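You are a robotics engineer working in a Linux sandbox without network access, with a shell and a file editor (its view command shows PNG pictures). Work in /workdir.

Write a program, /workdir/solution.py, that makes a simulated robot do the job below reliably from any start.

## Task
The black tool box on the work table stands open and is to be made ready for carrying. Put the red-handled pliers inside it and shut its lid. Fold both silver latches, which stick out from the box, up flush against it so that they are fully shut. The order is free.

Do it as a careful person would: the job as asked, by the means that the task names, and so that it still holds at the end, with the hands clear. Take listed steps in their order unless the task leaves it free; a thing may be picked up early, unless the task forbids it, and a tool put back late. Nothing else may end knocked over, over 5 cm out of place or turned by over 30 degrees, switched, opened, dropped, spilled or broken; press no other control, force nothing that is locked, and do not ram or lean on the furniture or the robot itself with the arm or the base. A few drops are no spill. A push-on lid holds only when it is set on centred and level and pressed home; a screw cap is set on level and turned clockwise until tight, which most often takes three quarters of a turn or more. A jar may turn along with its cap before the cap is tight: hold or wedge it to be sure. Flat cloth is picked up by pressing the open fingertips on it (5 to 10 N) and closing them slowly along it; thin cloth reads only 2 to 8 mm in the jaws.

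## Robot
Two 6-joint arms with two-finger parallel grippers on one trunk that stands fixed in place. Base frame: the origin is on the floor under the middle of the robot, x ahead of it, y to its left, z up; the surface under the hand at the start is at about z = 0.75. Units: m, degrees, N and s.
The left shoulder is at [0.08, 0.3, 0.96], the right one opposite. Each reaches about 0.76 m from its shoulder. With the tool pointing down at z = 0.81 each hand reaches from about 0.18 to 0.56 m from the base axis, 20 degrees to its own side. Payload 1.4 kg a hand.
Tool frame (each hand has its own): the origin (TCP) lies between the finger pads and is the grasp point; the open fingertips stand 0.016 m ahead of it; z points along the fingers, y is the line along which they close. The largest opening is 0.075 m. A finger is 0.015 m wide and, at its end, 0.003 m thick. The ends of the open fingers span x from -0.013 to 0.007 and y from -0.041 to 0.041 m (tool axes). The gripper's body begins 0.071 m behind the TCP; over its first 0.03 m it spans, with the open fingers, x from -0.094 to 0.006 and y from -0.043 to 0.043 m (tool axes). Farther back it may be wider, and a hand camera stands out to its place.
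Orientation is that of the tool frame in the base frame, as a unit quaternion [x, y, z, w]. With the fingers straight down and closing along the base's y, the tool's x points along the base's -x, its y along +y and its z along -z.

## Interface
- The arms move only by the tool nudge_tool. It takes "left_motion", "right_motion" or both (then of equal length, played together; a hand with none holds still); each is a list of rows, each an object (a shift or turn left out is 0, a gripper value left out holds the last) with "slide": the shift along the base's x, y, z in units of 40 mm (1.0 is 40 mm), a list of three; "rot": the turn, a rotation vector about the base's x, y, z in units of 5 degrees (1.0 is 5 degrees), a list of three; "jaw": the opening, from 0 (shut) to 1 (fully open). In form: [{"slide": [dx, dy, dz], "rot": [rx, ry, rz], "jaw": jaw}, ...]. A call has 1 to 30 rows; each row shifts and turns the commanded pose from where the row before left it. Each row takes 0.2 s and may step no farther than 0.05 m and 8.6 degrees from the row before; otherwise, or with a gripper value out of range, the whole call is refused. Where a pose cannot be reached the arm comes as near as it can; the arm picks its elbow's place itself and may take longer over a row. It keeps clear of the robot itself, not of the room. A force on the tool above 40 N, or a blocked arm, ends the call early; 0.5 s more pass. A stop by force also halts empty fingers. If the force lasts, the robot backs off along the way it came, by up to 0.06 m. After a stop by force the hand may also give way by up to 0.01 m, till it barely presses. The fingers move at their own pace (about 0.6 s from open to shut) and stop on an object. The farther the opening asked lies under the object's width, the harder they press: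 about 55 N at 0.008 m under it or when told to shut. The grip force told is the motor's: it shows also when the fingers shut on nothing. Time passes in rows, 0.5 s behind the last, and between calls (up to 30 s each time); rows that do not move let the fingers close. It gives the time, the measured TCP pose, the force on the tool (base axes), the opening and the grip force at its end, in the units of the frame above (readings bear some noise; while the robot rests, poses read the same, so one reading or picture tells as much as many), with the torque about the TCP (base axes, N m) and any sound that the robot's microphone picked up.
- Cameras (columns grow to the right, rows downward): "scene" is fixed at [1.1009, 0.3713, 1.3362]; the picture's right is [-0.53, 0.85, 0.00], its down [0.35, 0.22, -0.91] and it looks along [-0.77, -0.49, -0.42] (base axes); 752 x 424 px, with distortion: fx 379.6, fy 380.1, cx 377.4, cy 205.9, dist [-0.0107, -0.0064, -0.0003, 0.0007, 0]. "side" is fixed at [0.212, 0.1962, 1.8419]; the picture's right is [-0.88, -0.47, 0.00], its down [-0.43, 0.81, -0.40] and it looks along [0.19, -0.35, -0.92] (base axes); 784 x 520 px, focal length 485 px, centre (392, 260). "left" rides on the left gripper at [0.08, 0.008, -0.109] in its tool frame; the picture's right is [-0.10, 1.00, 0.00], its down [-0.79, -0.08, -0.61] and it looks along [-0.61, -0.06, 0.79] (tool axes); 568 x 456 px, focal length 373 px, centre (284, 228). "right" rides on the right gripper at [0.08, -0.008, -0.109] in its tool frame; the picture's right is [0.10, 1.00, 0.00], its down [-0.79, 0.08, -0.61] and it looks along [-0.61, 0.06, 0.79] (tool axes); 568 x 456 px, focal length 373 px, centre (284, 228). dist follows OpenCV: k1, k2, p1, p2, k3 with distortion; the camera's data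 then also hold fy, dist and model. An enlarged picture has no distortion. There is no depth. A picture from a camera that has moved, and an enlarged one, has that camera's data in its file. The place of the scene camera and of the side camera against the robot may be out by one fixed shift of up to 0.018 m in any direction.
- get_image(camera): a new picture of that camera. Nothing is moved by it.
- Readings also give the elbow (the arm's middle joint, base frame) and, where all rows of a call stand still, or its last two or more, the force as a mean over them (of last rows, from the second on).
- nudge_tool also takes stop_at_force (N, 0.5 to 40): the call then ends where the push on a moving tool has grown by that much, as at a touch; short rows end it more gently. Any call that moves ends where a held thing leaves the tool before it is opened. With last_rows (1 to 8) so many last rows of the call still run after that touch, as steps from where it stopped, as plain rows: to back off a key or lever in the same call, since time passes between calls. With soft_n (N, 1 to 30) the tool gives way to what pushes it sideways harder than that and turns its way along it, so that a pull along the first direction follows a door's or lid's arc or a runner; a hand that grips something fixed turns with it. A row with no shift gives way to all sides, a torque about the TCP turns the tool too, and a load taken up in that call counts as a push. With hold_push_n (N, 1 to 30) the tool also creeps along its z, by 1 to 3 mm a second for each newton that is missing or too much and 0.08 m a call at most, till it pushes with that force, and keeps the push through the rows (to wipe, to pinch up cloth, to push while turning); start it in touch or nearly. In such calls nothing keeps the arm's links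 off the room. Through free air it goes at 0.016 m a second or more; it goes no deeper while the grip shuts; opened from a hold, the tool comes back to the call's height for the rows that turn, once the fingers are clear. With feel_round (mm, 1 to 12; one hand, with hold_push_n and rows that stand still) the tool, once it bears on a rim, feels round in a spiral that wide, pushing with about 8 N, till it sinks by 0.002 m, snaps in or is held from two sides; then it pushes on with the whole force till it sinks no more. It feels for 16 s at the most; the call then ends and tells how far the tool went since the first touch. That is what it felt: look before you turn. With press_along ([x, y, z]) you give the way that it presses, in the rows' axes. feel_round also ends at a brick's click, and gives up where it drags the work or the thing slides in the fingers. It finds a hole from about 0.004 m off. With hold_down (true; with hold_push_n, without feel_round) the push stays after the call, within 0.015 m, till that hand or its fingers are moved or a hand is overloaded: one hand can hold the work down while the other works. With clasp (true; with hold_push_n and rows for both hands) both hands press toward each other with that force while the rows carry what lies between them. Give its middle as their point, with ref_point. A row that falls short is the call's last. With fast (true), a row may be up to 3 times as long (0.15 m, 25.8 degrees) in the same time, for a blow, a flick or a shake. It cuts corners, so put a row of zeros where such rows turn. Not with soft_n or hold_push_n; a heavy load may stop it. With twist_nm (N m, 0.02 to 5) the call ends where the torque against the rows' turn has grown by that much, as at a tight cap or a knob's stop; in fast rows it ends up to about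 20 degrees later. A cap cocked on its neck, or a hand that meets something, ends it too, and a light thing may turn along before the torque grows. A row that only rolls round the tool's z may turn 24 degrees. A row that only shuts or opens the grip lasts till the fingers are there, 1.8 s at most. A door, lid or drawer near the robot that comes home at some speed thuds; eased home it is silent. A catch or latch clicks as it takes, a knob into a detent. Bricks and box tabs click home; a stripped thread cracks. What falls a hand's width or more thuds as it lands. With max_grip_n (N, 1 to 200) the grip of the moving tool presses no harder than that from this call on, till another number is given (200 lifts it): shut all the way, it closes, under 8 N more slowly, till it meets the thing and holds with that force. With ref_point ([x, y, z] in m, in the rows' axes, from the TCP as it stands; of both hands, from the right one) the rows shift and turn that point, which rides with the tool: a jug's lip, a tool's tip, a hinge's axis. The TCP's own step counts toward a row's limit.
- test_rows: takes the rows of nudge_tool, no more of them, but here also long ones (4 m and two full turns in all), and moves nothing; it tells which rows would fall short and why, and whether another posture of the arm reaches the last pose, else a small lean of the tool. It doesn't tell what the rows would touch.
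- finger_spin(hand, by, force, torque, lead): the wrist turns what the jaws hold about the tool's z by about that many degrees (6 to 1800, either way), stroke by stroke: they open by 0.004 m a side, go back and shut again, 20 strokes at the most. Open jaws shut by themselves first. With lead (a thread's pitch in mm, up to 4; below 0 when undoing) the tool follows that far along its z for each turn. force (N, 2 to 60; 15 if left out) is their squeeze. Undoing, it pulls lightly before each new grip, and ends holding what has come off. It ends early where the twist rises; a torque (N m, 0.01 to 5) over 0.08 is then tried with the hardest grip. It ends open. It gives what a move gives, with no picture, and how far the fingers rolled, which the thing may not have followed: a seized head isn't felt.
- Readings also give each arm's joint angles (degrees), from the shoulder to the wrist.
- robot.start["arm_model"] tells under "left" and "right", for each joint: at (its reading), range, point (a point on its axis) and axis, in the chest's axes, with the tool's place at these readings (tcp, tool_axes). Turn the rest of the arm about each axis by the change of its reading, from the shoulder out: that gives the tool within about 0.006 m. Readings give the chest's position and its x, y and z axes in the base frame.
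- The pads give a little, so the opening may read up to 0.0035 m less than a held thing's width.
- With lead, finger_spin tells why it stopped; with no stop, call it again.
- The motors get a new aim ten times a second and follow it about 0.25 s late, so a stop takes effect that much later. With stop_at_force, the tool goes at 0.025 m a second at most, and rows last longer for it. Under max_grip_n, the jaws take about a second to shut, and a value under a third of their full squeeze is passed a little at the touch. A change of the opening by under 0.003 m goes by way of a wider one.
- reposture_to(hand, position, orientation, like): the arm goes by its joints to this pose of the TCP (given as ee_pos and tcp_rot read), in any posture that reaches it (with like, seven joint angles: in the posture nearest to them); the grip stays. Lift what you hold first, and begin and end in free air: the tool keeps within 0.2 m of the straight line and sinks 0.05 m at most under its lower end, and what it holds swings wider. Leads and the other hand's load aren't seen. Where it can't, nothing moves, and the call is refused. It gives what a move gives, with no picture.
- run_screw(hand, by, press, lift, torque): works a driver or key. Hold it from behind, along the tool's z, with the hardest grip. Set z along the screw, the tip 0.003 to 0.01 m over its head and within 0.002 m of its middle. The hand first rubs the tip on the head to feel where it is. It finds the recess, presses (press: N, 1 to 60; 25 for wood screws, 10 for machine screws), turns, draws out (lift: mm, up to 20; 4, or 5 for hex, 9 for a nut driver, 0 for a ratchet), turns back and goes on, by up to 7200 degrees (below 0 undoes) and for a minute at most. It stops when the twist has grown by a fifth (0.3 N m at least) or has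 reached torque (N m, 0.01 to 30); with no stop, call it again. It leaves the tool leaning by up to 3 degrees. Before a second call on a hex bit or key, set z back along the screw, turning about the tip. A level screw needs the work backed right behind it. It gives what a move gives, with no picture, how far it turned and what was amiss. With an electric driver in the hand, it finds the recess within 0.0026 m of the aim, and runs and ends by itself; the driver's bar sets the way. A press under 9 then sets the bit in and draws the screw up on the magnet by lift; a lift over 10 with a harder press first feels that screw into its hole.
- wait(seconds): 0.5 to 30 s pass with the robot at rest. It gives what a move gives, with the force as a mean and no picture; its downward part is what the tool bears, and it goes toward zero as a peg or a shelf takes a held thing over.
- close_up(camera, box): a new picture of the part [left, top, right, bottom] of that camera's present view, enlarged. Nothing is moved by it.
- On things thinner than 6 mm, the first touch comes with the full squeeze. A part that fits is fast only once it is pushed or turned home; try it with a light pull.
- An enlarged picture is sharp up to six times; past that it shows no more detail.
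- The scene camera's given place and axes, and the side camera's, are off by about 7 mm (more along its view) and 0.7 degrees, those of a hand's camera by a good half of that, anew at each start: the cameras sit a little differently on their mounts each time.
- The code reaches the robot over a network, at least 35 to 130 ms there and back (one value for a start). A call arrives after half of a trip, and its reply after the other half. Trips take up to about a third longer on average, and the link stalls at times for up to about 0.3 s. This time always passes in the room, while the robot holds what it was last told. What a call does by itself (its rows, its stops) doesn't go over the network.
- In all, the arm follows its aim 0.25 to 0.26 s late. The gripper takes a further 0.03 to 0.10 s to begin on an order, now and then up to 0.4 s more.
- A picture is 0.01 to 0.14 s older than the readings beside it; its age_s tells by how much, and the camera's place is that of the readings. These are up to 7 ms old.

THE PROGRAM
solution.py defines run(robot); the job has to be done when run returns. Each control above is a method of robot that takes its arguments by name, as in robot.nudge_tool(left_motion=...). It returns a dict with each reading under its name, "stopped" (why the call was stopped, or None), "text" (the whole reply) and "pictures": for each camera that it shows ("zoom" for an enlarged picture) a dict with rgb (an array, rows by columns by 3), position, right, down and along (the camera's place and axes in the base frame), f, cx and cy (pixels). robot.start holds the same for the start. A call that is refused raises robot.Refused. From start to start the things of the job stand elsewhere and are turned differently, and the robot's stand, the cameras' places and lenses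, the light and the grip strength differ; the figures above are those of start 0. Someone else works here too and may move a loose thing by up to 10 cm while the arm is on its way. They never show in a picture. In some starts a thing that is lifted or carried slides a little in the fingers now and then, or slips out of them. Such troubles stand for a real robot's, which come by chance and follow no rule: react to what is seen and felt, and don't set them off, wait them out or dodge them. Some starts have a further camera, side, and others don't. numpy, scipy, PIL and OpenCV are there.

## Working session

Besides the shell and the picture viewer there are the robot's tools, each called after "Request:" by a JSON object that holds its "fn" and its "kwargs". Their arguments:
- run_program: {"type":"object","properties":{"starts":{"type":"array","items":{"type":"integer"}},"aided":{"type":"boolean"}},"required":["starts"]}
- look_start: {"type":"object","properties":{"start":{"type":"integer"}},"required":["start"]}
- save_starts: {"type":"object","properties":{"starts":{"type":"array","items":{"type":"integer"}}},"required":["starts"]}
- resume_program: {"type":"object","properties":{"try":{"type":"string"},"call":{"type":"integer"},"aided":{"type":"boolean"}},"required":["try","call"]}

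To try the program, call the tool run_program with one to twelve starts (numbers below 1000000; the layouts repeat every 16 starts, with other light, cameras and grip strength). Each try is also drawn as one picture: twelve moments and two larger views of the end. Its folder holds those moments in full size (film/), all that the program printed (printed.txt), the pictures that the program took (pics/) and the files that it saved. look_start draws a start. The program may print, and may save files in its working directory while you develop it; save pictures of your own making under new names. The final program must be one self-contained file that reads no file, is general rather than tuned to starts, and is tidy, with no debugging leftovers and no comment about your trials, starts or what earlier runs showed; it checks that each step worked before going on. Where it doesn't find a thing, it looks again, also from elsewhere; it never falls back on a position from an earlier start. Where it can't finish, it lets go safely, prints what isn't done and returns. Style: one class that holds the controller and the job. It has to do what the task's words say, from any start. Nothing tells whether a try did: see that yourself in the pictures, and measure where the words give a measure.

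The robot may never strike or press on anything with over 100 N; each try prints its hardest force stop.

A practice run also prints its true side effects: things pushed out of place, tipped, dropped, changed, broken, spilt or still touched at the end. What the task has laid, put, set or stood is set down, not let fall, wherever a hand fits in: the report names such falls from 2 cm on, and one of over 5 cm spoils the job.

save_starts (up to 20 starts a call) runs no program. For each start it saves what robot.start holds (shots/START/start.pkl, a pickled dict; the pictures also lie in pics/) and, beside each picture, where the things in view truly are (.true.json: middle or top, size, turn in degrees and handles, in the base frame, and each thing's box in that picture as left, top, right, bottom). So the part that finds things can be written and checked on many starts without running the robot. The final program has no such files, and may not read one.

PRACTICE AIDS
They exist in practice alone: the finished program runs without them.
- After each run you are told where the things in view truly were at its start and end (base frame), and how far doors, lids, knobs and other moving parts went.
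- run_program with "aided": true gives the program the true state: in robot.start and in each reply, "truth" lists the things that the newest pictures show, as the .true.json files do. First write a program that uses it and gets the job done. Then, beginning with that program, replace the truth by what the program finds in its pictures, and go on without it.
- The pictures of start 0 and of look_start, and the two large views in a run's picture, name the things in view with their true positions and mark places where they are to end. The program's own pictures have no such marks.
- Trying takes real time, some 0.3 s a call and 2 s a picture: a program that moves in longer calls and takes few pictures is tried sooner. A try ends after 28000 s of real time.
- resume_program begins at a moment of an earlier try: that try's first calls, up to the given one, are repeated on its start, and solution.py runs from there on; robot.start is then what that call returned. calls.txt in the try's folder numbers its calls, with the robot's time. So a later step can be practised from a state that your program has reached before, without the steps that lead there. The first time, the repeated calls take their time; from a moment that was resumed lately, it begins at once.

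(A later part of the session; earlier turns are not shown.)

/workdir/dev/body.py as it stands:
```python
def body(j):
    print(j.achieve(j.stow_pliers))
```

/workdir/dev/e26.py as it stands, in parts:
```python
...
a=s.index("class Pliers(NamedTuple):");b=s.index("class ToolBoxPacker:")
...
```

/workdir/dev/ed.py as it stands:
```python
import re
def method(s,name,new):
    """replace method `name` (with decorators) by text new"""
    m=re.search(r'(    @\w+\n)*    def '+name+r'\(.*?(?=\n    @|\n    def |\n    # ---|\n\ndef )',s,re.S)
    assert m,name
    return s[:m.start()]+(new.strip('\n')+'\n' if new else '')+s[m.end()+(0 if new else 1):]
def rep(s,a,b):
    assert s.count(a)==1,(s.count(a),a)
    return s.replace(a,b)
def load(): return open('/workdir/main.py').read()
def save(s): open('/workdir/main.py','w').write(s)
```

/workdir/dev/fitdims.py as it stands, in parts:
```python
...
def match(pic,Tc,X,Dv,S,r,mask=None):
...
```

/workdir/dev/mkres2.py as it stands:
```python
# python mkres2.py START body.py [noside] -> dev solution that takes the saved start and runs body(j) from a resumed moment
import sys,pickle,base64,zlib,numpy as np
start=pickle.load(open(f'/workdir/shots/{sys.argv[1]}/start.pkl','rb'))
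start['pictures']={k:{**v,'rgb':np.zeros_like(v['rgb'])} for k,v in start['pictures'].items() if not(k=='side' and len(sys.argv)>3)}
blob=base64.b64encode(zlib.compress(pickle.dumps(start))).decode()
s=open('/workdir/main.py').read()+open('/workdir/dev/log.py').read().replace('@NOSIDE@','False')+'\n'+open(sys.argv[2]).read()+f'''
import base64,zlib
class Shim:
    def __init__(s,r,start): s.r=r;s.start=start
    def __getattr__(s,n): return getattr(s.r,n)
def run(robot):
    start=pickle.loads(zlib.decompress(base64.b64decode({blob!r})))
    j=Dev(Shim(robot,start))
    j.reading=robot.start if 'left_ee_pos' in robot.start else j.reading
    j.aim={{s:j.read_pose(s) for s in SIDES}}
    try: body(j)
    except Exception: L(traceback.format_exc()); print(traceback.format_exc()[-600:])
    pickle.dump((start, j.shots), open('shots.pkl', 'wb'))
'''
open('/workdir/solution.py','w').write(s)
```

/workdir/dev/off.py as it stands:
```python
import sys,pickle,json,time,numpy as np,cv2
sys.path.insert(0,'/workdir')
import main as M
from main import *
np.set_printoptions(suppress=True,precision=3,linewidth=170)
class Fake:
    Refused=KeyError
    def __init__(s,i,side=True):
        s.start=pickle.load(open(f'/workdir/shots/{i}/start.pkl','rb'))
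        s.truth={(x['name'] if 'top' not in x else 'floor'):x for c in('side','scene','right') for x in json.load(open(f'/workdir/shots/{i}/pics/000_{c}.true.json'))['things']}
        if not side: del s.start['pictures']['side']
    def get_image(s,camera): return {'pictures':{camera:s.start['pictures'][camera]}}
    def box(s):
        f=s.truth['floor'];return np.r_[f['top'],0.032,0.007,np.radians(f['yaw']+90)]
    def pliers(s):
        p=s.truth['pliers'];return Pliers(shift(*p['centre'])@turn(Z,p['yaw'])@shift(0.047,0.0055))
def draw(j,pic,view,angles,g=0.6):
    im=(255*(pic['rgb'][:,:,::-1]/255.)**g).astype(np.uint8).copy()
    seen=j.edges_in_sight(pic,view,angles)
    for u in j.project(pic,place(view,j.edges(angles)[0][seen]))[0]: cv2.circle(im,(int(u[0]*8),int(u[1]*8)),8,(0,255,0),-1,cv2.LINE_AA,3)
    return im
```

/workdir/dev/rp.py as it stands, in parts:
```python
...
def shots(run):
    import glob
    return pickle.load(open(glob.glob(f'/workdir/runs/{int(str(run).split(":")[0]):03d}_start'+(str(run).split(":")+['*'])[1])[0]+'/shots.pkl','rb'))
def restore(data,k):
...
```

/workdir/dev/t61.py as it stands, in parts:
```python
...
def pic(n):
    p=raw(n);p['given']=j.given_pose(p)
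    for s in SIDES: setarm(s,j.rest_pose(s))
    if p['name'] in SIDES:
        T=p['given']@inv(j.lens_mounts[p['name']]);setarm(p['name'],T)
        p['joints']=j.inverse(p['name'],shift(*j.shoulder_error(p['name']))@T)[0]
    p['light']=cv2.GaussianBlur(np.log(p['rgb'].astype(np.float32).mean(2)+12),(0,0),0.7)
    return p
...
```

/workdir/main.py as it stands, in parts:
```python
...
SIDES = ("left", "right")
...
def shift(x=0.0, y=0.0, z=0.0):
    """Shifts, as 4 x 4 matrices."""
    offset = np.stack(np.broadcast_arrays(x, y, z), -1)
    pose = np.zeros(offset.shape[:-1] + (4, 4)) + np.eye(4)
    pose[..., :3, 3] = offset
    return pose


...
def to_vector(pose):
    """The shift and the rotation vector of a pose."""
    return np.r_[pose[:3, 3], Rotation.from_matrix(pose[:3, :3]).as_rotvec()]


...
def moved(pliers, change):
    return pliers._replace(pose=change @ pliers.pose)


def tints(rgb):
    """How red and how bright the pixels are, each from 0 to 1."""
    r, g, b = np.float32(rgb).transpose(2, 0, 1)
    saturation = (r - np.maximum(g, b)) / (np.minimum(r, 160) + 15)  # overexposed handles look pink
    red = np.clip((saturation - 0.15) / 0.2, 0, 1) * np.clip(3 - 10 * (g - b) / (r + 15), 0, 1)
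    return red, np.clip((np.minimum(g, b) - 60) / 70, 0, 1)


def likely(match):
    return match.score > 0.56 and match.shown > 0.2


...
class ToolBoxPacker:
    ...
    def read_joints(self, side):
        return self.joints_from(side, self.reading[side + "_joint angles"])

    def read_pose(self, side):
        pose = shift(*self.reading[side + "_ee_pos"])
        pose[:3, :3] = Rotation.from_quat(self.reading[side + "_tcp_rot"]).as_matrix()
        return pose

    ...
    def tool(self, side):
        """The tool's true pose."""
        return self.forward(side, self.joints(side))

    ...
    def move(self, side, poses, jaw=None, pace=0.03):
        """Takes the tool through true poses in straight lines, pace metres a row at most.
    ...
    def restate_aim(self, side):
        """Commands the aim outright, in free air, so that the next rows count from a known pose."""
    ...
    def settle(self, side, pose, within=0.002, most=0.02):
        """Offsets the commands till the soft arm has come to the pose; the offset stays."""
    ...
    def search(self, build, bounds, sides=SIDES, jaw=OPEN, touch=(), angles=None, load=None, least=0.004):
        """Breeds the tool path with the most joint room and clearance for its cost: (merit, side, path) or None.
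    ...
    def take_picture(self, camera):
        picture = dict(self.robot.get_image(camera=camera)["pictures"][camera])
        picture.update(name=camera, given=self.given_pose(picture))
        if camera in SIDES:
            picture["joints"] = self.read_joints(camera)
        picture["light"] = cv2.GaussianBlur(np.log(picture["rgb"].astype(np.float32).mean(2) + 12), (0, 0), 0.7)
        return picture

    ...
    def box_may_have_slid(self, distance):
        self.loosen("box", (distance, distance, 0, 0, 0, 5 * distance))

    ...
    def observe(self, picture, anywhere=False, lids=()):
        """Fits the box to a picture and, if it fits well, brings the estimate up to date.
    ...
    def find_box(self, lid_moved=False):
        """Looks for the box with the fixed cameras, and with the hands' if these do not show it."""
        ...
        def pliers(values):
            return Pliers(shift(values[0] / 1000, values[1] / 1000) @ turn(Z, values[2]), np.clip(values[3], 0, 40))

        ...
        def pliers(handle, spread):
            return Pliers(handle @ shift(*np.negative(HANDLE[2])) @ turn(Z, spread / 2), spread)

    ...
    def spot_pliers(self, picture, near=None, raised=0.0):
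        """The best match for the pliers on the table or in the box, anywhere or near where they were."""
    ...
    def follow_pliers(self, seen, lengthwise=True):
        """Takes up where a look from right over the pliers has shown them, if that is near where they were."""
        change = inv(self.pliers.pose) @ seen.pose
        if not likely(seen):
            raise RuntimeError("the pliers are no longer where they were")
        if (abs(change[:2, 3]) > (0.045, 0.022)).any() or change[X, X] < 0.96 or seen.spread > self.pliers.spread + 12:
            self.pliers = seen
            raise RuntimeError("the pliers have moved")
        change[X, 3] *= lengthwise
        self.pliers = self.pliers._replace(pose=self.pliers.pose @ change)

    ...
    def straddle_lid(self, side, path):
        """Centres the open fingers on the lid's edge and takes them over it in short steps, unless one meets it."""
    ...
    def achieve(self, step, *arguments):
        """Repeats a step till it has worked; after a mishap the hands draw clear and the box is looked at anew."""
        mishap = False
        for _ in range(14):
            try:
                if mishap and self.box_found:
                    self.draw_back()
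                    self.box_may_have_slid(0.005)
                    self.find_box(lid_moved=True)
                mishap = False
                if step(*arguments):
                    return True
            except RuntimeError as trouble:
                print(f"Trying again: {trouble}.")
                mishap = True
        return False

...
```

View /workdir/v/a.jpg

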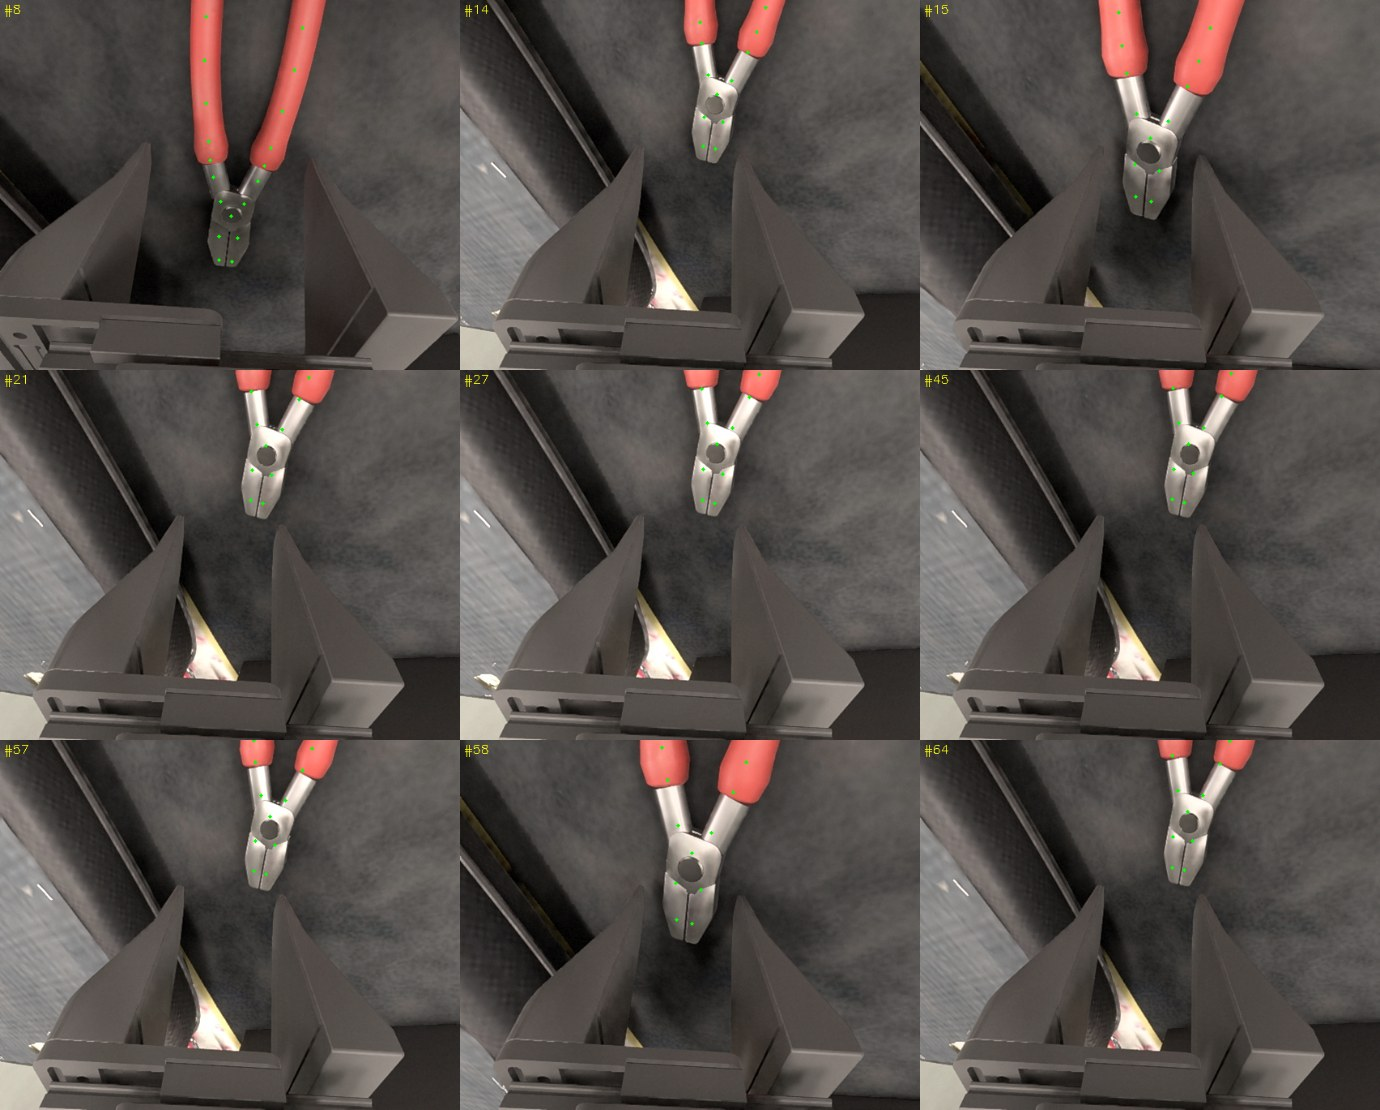

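```bash
cd /workdir/dev && cat > e39.py <<'EOF'
from ed import *
s=open('/workdir/dev/main_v38.py').read()
s=rep(s,'''        """Takes up where a look from right over the pliers has shown them, if that is near where they were."""
        change = inv(self.pliers.pose) @ seen.pose
        if not likely(seen):
''','''        """Takes up where a look from right over the pliers has shown them, if that is near where they were.

        Such a look may show little more than their jaws, so a weak match will do where they are expected.
        """
        change = inv(self.pliers.pose) @ seen.pose
        if not (likely(seen) or seen.score > 0.38 and norm(change[:2, 3]) < 0.02 and change[X, X] > 0.98):
''')
s=rep(s,'for _ in range(14):\n            try','for _ in range(18):\n            try')
save(s)
EOF
python e39.py && cat > t65.py <<'EOF'
from rp import *
d=shots('50:3006')
for k in (21,27,33,39,45,51,58,64):
    j,p,t=restore(d,k)
    out=[]
    for mode in ('true','shifted','gone'):
        j,p,t=restore(d,k)
        if mode=='shifted': j.pliers=moved(j.pliers,shift(0,0.045,0))
        if mode=='gone':
            r,b=tints(p['rgb']);m=cv2.dilate(np.uint8((r>0.2)|(b>0.3)),np.ones((9,9)));m[:,:200]=0;m[:,430:]=0
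            p['rgb']=cv2.inpaint(p['rgb'],m,5,cv2.INPAINT_TELEA)
        seen=j.spot_pliers(p,j.pliers)
        try: j.follow_pliers(seen,False);r='ok'
        except RuntimeError as e: r=str(e)[12:]
        out.append(f'{mode} {seen.score:.2f} {r}')
    print(k,out)
EOF
OMP_NUM_THREADS=1 python t65.py; cd ..; awk 'length>120' main.py; cp main.py dev/main_v39.py; diff dev/main_v37.py main.py
```

```text
21 ['true 0.54 ok', 'shifted 0.54 re no longer where they were', 'gone 0.27 re no longer where they were']
27 ['true 0.54 ok', 'shifted 0.54 re no longer where they were', 'gone 0.35 re no longer where they were']
33 ['true 0.49 ok', 'shifted 0.49 re no longer where they were', 'gone 0.28 re no longer where they were']
39 ['true 0.49 ok', 'shifted 0.50 re no longer where they were', 'gone 0.24 re no longer where they were']
45 ['true 0.50 ok', 'shifted 0.50 re no longer where they were', 'gone 0.26 re no longer where they were']
51 ['true 0.52 ok', 'shifted 0.53 re no longer where they were', 'gone 0.26 re no longer where they were']
58 ['true 0.51 ok', 'shifted 0.52 re no longer where they were', 'gone 0.16 re no longer where they were']
64 ['true 0.49 ok', 'shifted 0.50 re no longer where they were', 'gone 0.27 re no longer where they were']
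474a475,478
>     def lag(self, side):
>         """How far the tool is from its command."""
>         return norm((self.aim[side] - self.read_pose(side))[:3, 3])
> 
791,796c795,796
<     def guesses_nearby(self, picture, angles):
<         """The likeliest poses of the box in the camera's frame, within the estimate's uncertainty."""
<         view, slopes = self.predict(picture, self.state)
<         spread = slopes @ self.covariance @ slopes.T + np.diag([0.002] * 3 + [0.003] * 3) ** 2
<         seen = self.edges_in_sight(picture, view, angles)
<         points, steps = (values[seen] for values in self.edges(angles))
---
>     def align(self, picture, view, spread, points, steps):
>         """The three changes of a view, within its spread, with which the picture's edges best follow the model's."""
803c803,811
<         return [view, *(view @ to_pose(changes))]
---
>         return changes
> 
>     def guesses_nearby(self, picture, angles):
>         """The likeliest poses of the box in the camera's frame, within the estimate's uncertainty."""
>         view, slopes = self.predict(picture, self.state)
>         spread = slopes @ self.covariance @ slopes.T + np.diag([0.002] * 3 + [0.003] * 3) ** 2
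>         seen = self.edges_in_sight(picture, view, angles)
>         points, steps = (values[seen] for values in self.edges(angles))
>         return [view, *(view @ to_pose(self.align(picture, view, spread, points, steps)))]
1343c1351,1354
<         """Takes up where a look from right over the pliers has shown them, if that is near where they were."""
---
>         """Takes up where a look from right over the pliers has shown them, if that is near where they were.
> 
>         Such a look may show little more than their jaws, so a weak match will do where they are expected.
>         """
1345c1356
<         if not likely(seen):
---
>         if not (likely(seen) or seen.score > 0.38 and norm(change[:2, 3]) < 0.02 and change[X, X] > 0.98):
1521d1531
<             self.move(side, path[1], pace=0.012)
1526a1537
>         self.move(side, path[1], pace=0.012)
1545a1557,1581
>     def lid_offset(self, picture, spot):
>         """How far the lid lies off across its plane at a spot, by a close look; zero if the picture does not tell."""
>         lid = self.box @ self.part_pose(LID, self.angles[LID])
>         spot, camera = place(inv(lid), [spot])[0], inv(self.camera_pose(picture))
>         outer = (self.edge_part == LID) & (abs(self.edge_point[:, :Z]) > (DEPTH - WALL / 2, LENGTH - WALL / 2)).any(1)
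>         seen = outer & (norm(self.edge_point - spot, axis=1) < 0.13)
>         seen &= self.edges_in_sight(picture, camera @ self.box, self.angles)
>         view, points, steps = camera @ lid @ shift(*spot), self.edge_point[seen] - spot, self.edge_step[seen]
>         change = self.align(picture, view, np.diag([0.006] * 3 + [0.015] * 3) ** 2, points, steps)[0]
>         support = self.edge_support(picture, view @ to_pose(change), points, steps, 3)
>         return lid[:3, Z] * (change[Z] if support > 2.4 * max(len(points), 8) else 0.0)
> 
>     def straddle_lid(self, side, path):
>         """Centres the open fingers on the lid's edge and takes them over it in short steps, unless one meets it."""
>         offset = self.lid_offset(self.take_picture(side), path[:2, :3, 3].mean(0))
>         start, end = shift(*offset) @ path[:2]
>         self.move(side, start, pace=0.01)
>         self.settle(side, start)
>         usual = max(self.lag(side), 0.006)
>         for pose in np.linspace(start, end, 7)[1:]:
>             self.move(side, pose, pace=0.014)
>             if self.lag(side) > usual + 0.012:
>                 self.move(side, start, pace=0.012)
>                 raise RuntimeError("a finger has met the lid's edge")
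> 
1547c1583,1584
<         """Lowers the lid, whose edge is between the open fingers, and slides them out from under it."""
---
>         """Takes the lid's edge between the open fingers, lowers it and slides them out from under it."""
>         self.straddle_lid(side, path)
1634c1671
<         for _ in range(14):
---
>         for _ in range(18):
```

Request:
{"fn": "save_starts", "kwargs": {"starts": [880011]}}

```text
shots/880011: start.pkl, pics/000_scene.true.json, pics/000_right.true.json, pics/000_left.true.json, pics/000_side.true.json
```

```bash
cd /workdir/dev && sed -i 's/seen.score > 0.38 and/seen.score > 0.42 and/' ../main.py && cp ../main.py main_v39.py && cat > t66.py <<'EOF'
from t61 import *
j.state,j.covariance=pickle.load(open('/tmp/s61.pkl','rb'));j.box_found=True
j.last_look['right']=pic(12)['joints']
j.observe(pic(73))
open('b66.py','w').write(f'''
def body(j):
    j.state=np.array({j.state.tolist()!r});j.covariance=np.array({j.covariance.tolist()!r});j.box_found=True
    j.last_look={{s:j.read_joints(s) for s in SIDES}};j.jaw['left']=0.018
    j.restate_aim.__func__ and j.adrift.add('right'); j.restate_aim('right')
    T=j.tool('right');path=np.array([T,T@shift(z=0.078)])
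    j.settle('right',path[0])
    real=j.lid_offset
    def wrong(p,s):
        o=real(p,s);print('measured',o*1000);return -0.3*o
    j.lid_offset=wrong
    try: j.straddle_lid('right',path);print('no contact noticed')
    except RuntimeError as e: print('raised',e)
    del j.lid_offset
    b=j.box;j.box_may_have_slid(0.005);j.find_box();print('box moved',to_vector(inv(b)@j.box))
    j.move('right',path[0],pace=0.012);j.settle('right',path[0])
    try: j.straddle_lid('right',path);print('straddled')
    except RuntimeError as e: print('raised',e)
    j.take_picture('right')
''')
EOF
OMP_NUM_THREADS=1 python t66.py && python mkres2.py 880011 b66.py && python -c "import ast;ast.parse(open('/workdir/solution.py').read())"
```

```text
(no output)
```

Request:
{"fn": "resume_program", "kwargs": {"try": "047_start880011", "call": 59}}

```text
start 880011: the program ran to its end; ended at 200 s after 22 calls; force stops 0; side effects: tool box lid is still touched; picture: runs/052_start880011/film.png
truly, at the start (base frame, m): pliers middle [0.239, -0.085, 0.758], turned 3.0 degrees; tool box top [0.552, 0.07, 0.76], turned -135.0 degrees; tool box lid middle [0.672, -0.059, 0.975], turned to 105.0 degrees (shut 0.0, open 105.0); left catch middle [0.536, 0.236, 0.841], turned to 100.0 degrees (shut 0.0, open 100.0); right catch middle [0.381, 0.081, 0.835], turned to 100.0 degrees (shut 0.0, open 100.0); screw middle [0.551, -0.316, 0.821], turned -135.0 degrees; chair seat middle [0.467, -0.492, 0.79], turned -135.0 degrees; screw middle [0.643, -0.192, 0.769], turned 156.0 degrees; tool box middle [0.55, 0.069, 0.82], turned -135.0 degrees; screw middle [0.661, -0.197, 0.771], turned -19.0 degrees; screw middle [0.67, -0.206, 0.77], turned -131.0 degrees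; screw middle [0.688, -0.225, 0.769], turned 87.0 degrees; screw middle [0.679, -0.2, 0.771], turned -158.0 degrees; screw middle [0.673, -0.181, 0.767], turned 75.0 degrees; screw middle [0.701, -0.237, 0.766], turned 21.0 degrees; screw middle [0.68, -0.172, 0.766], turned -104.0 degrees
truly, at the end (base frame, m): pliers middle [0.527, 0.049, 0.77], turned -132.0 degrees; tool box top [0.565, 0.07, 0.763], turned -126.0 degrees; tool box lid middle [0.708, -0.038, 0.975], turned to 105.0 degrees (shut 0.0, open 105.0); left catch middle [0.525, 0.232, 0.845], turned to 100.0 degrees (shut 0.0, open 100.0); right catch middle [0.397, 0.053, 0.84], turned to 100.0 degrees (shut 0.0, open 100.0); screw middle [0.704, -0.217, 0.767], turned 54.0 degrees; screw tray middle [0.7, -0.207, 0.77], turned -135.0 degrees; screw middle [0.701, -0.237, 0.766], turned 21.0 degrees; cross-head screwdriver middle [0.612, -0.117, 0.764], turned -140.0 degrees; screw middle [0.709, -0.253, 0.766], turned 165.0 degrees; washer middle [0.721, -0.223, 0.763], turned -115.0 degrees; screw middle [0.731, -0.253, 0.766], turned -41.0 degrees; screw middle [0.731, -0.264, 0.766], turned 123.0 degrees; screw middle [0.738, -0.233, 0.766], turned 89.0 degrees; tool box middle [0.565, 0.069, 0.822], turned -126.0 degrees; chair seat middle [0.467, -0.492, 0.79], turned -135.0 degrees
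truly, parts that move: tool box lid turns from 0 (shut) to 105 (open) degrees: 105 at the start, 105 to 105 on the way, 105 at the end; left catch turns from 0 (shut) to 100 (open) degrees: 100 at the start, 100 to 100 on the way, 100 at the end; right catch turns from 0 (shut) to 100 (open) degrees: 100 at the start, 100 to 100 on the way, 100 at the end
measured [-5.865  5.612  2.202]
raised a finger has met the lid's edge
box moved [ 0.012 -0.001  0.    -0.     0.003  0.088]
straddled
```

```bash
cd /workdir && cp dev/main_v37.py solution.py; sed 's/  */ /g' runs/051_start880011/log.txt | cut -c1-170
```

```text
sed: can't read runs/051_start880011/log.txt: No such file or directory
```

```bash
cd /workdir && sed 's/  */ /g' runs/052_start880011/log.txt | cut -c1-170; python - <<'EOF'
import cv2,glob,numpy as np
fs=sorted(glob.glob('/workdir/runs/052_start880011/close*.png'))+sorted(glob.glob('/workdir/runs/052_start880011/pics/*right.png'))[-1:]
print(fs)
cv2.imwrite('/workdir/v/a.jpg',np.hstack([cv2.imread(f) for f in fs]))
EOF
```

```text
restate_aim ['right']
settle ['right']
straddle_lid ['right']
 picture #0 right
 CLOSE n 16 support 5.53 change [-15.465 -5.078 -8.411 15.407 5.91 -14.54 ] z [-8.411 -8.398 -8.727]
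 r t183.1 n1 tip [ 0.182 -0.234 0.288] err [-2. 1. 0.] [ 0. -0.1 -0.2] trim [0. 0. 0.] F [-3.0, 0.3, 0.1] T [-0.02, 0.0, 0.01] w 0.0749 | 
 settle ['right']
 r t183.8 n1 tip [ 0.182 -0.223 0.29 ] err [-2. -1. 2.] [ 0. -0.3 0. ] trim [0. 0. 0.] F [-4.4, -0.2, -0.8] T [0.0, -0.04, 0.05] w 0.0749 | 
 r t184.6 n1 tip [ 0.183 -0.213 0.291] err [-4. -4. 3.] [ 0. -0.4 0.2] trim [0. 0. 0.] F [-8.5, -1.6, 0.6] T [0.09, -0.05, 0.1] w 0.0749 | 
 r t185.4 n1 tip [ 0.186 -0.204 0.295] err [ -5. -10. 7.] [-0.2 -1.1 0.2] trim [0. 0. 0.] F [-9.1, -6.9, 1.8] T [0.05, -0.03, 0.38] w 0.0749 | 
 r t186.1 n1 tip [ 0.2 -0.198 0.297] err [ -1. -23. 10.] [-0.2 -1.5 -2.4] trim [0. 0. 0.] F [-6.2, -10.6, 1.3] T [0.14, -0.04, 0.46] w 0.0749 | 
 r t187.7 n5 tip [ 0.184 -0.231 0.284] err [ 3. 1. -4.] [-0.1 0.6 -0.3] trim [0. 0. 0.] F [6.8, -0.6, -1.9] T [-0.03, 0.04, -0.07] w 0.0749 | 
 !! a finger has met the lid's edge
find_box []
 picture #1 side
 picture #2 scene
 observe side False q 0.95 n [1408. 1652. 59. 60.] ang [ 0. 105. 96.8 96.8] box [0.566 0.067 0.761] [ 2.4 0.2 -39.4] 
 observe scene False q 0.74 n [1503. 1244. 56. 41.] ang [ 0. 105. 98.2 97.5] box [0.566 0.067 0.761] [ 2.4 0.2 -39.3] 
r t192.6 n1 tip [ 0.15 -0.245 0.285] err [ 3. -1. -3.] [-0.2 0.5 -0.2] trim [0. 0. 0.] F [3.3, -0.9, -1.3] T [-0.03, 0.01, -0.02] w 0.0749 | 
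settle ['right']
 r t193.4 n1 tip [ 0.148 -0.246 0.289] err [ 3. -1. -2.] [-0.1 0. -0.2] trim [-2. 1. 3.] F [4.9, -0.5, -0.8] T [0.0, -0.05, -0.05] w 0.0749 | 
straddle_lid ['right']
 picture #3 right
 CLOSE n 21 support 5.56 change [-15.928 -5.524 -6.477 10.833 4.302 -0.592] z [-6.477 -6.616 -6.064]
 r t195.0 n1 tip [ 0.141 -0.247 0.292] err [ 2. -2. -1.] [-0.2 -0.2 -0.1] trim [-2. 1. 3.] F [4.3, -1.8, -0.1] T [-0.04, -0.06, 0.01] w 0.0749 | 
 settle ['right']
 r t195.8 n1 tip [ 0.14 -0.246 0.29 ] err [ 1. -1. -1.] [-0.2 0.1 0.1] trim [-2. 2. 1.] F [2.8, -1.6, -0.6] T [-0.03, -0.03, 0.03] w 0.0749 | 
 r t196.5 n1 tip [ 0.136 -0.235 0.293] err [-4. 0. 1.] [-0.1 -0.3 0.2] trim [-2. 2. 1.] F [-5.0, -0.1, 0.5] T [-0.01, -0.03, 0.05] w 0.0749 | 
 r t197.3 n1 tip [ 0.137 -0.221 0.292] err [-3. 1. 1.] [-0. -0.3 0.2] trim [-2. 2. 1.] F [-4.4, 0.0, 0.3] T [0.01, -0.03, 0.07] w 0.0749 | 
 r t198.0 n1 tip [ 0.139 -0.21 0.293] err [-4. -1. 2.] [ 0. -0.3 -0.1] trim [-2. 2. 1.] F [-7.6, -1.9, -0.4] T [0.01, 0.03, -0.06] w 0.0749 | 
 r t198.8 n1 tip [ 0.148 -0.203 0.293] err [ -2. -11. 2.] [-0.2 -0.3 -1.6] trim [-2. 2. 1.] F [-9.9, -5.5, -0.3] T [-0.11, 0.14, -0.24] w 0.0749 | 
 r t199.6 n1 tip [ 0.151 -0.191 0.294] err [ -1. -12. 3.] [ 0.1 -0.3 -1.9] trim [-2. 2. 1.] F [-12.4, -4.8, 2.4] T [-0.07, 0.11, -0.28] w 0.0749 | 
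 r t200.3 n1 tip [ 0.153 -0.18 0.293] err [ -2. -14. 2.] [ 0.1 -0.1 -1.9] trim [-2. 2. 1.] F [-10.3, -6.3, 0.9] T [-0.06, 0.15, -0.26] w 0.0749 | 
picture #4 right
['/workdir/runs/052_start880011/close1.png', '/workdir/runs/052_start880011/close4.png', '/workdir/runs/052_start880011/pics/100_right.png']
```

View /workdir/v/a.jpg

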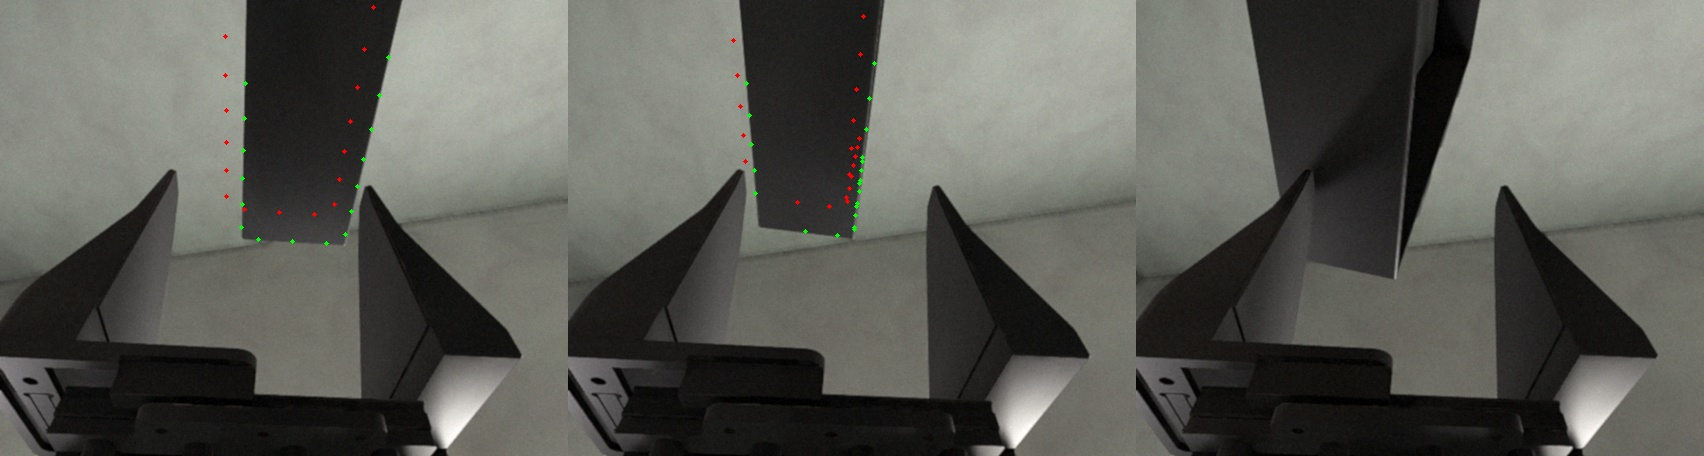

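```bash
cd /workdir && python - <<'EOF'
import re,glob,numpy as np
def parse(l):
    g=lambda k:np.array(re.search(k+r' \[([^\]]*)\]',l).group(1).replace(',',' ').split(),float)
    return g('tip'),g('err'),g('F')
def yaw(L,i):
    for l in L[i::-1]:
        m=re.search(r'observe .* box \[[^\]]*\] \[([^\]]*)\]',l)
        if m: return np.radians(float(m.group(1).split()[2]))
for f in sorted(glob.glob('runs/05[02]_*/log.txt')):
    L=open(f).read().split('\n')
    for i,l in enumerate(L):
        if 'CLOSE' in l:
            a=yaw(L,i) or -0.78;d=np.array([-np.sin(a),np.cos(a),0]);out=[]
            ind=len(l)-len(l.lstrip())
            for m in L[i+1:]:
                if len(m)-len(m.lstrip())<ind: break
                if ' tip ' in m:
                    t,e,F=parse(m);out.append(f'{t[1]*1000:.0f}:{-e@d:.0f}/{-F@d:.0f}')
            print(f[5:21],' '.join(out))
v=[]
for f in sorted(glob.glob('runs/0[2-4]*/log.txt')):
    L=open(f).read().split('\n')
    for i,l in enumerate(L):
        if re.match(r' *lower_lid ',l) and ' tip ' in L[i-1] and L[i-1].strip().startswith('r'):
            a=yaw(L,i)
            if a is None: continue
            t,e,F=parse(L[i-1])
            if t[1]<-0.14: v.append((round(-e@np.array([-np.sin(a),np.cos(a),0]),1),f[5:20]))
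print(len(v),sorted(v)[-12:])
EOF
```

```text
050_start3000/lo -232:2/6 -220:3/4 -207:4/4 -193:2/5 -180:2/5 -167:3/5 -153:1/9
050_start3001/lo -232:1/3 -232:1/-1 -232:-0/-0 -232:-1/-2 -232:-1/-2 -225:4/3 -210:2/3 -198:4/4 -186:4/5 -171:3/6 -159:4/7
050_start3002/lo -232:1/-0 -232:0/-2 -233:1/-2 -221:1/3 -209:2/2 -195:1/3 -183:2/6 -170:2/4 -157:2/4
050_start3003/lo -233:3/2 -221:4/4 -208:3/4 -194:3/4 -181:2/3 -167:2/4 -154:1/3
050_start3004/lo -232:-0/0 -232:-0/-1 -232:0/-2 -232:0/-1 -232:1/1 -221:2/2 -208:1/1 -196:1/1 -184:2/1 -172:2/1 -161:2/2
050_start3006/lo -234:4/0 -233:4/-1 -222:5/2 -207:4/2 -193:3/3 -180:3/1 -168:3/3 -155:3/3
050_start3007/lo -232:-1/-0 -222:2/3 -209:2/4 -197:3/3 -184:3/3 -170:2/4 -156:1/0
050_start3014/lo -230:-1/0 -222:4/1 -207:1/1 -197:3/1 -184:2/0 -172:2/1 -160:2/2
050_start3015/lo -233:2/3 -219:1/3 -206:1/4 -193:1/5 -180:1/1 -167:1/5 -154:1/4
050_start880011/ -234:2/1 -221:2/2 -207:1/4 -194:1/3 -182:2/5 -169:2/5 -155:1/4
052_start880011/ -234:1/2 -223:2/3 -213:6/7 -204:11/11 -198:17/12 -231:-3/-4
052_start880011/ -247:0/-1 -246:0/-1 -235:3/3 -221:1/3 -210:3/6 -203:10/11 -191:10/12 -180:12/11
100 [(np.float64(4.0), '026_start230/lo'), (np.float64(4.0), '029_start246/lo'), (np.float64(4.2), '020_start219/lo'), (np.float64(4.2), '029_start249/lo'), (np.float64(4.2), '030_start255/lo'), (np.float64(4.2), '040_start707077'), (np.float64(4.3), '024_start210/lo'), (np.float64(4.8), '027_start226/lo'), (np.float64(4.9), '029_start248/lo'), (np.float64(4.9), '045_start2002/l'), (np.float64(5.7), '028_start258/lo'), (np.float64(17.5), '027_start226/lo')]
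```

```bash
cd /workdir/dev && python - <<'EOF'
from ed import *
s=load()
s=method(s,'lag','''
    def lag(self, side):
        """How far the tool stays behind its command, along its fingers."""
        return (inv(self.read_pose(side)) @ self.aim[side])[Z, 3]
''')
s=rep(s,'usual = max(self.lag(side), 0.006)','usual = max(self.lag(side), 0.002)')
s=rep(s,'usual + 0.012:','usual + 0.006:')
save(s)
EOF
cd .. && awk 'length>120' main.py; cp main.py dev/main_v40.py; cp main.py solution.py; python -c "import solution"; sed -n '/def miss/,/def settle/p;/def straddle_lid/,/def lower_lid/p' solution.py
```

```text
    def miss(self, side, pose):
        """From the tool to where it should be."""
        return pose[:3, 3] - self.tool(side)[:3, 3]

    def lag(self, side):
        """How far the tool stays behind its command, along its fingers."""
        return (inv(self.read_pose(side)) @ self.aim[side])[Z, 3]

    def settle(self, side, pose, within=0.002, most=0.02):
    def straddle_lid(self, side, path):
        """Centres the open fingers on the lid's edge and takes them over it in short steps, unless one meets it."""
        offset = self.lid_offset(self.take_picture(side), path[:2, :3, 3].mean(0))
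        start, end = shift(*offset) @ path[:2]
        self.move(side, start, pace=0.01)
        self.settle(side, start)
        usual = max(self.lag(side), 0.002)
        for pose in np.linspace(start, end, 7)[1:]:
            self.move(side, pose, pace=0.014)
            if self.lag(side) > usual + 0.006:
                self.move(side, start, pace=0.012)
                raise RuntimeError("a finger has met the lid's edge")

    def lower_lid(self, side, path):
```

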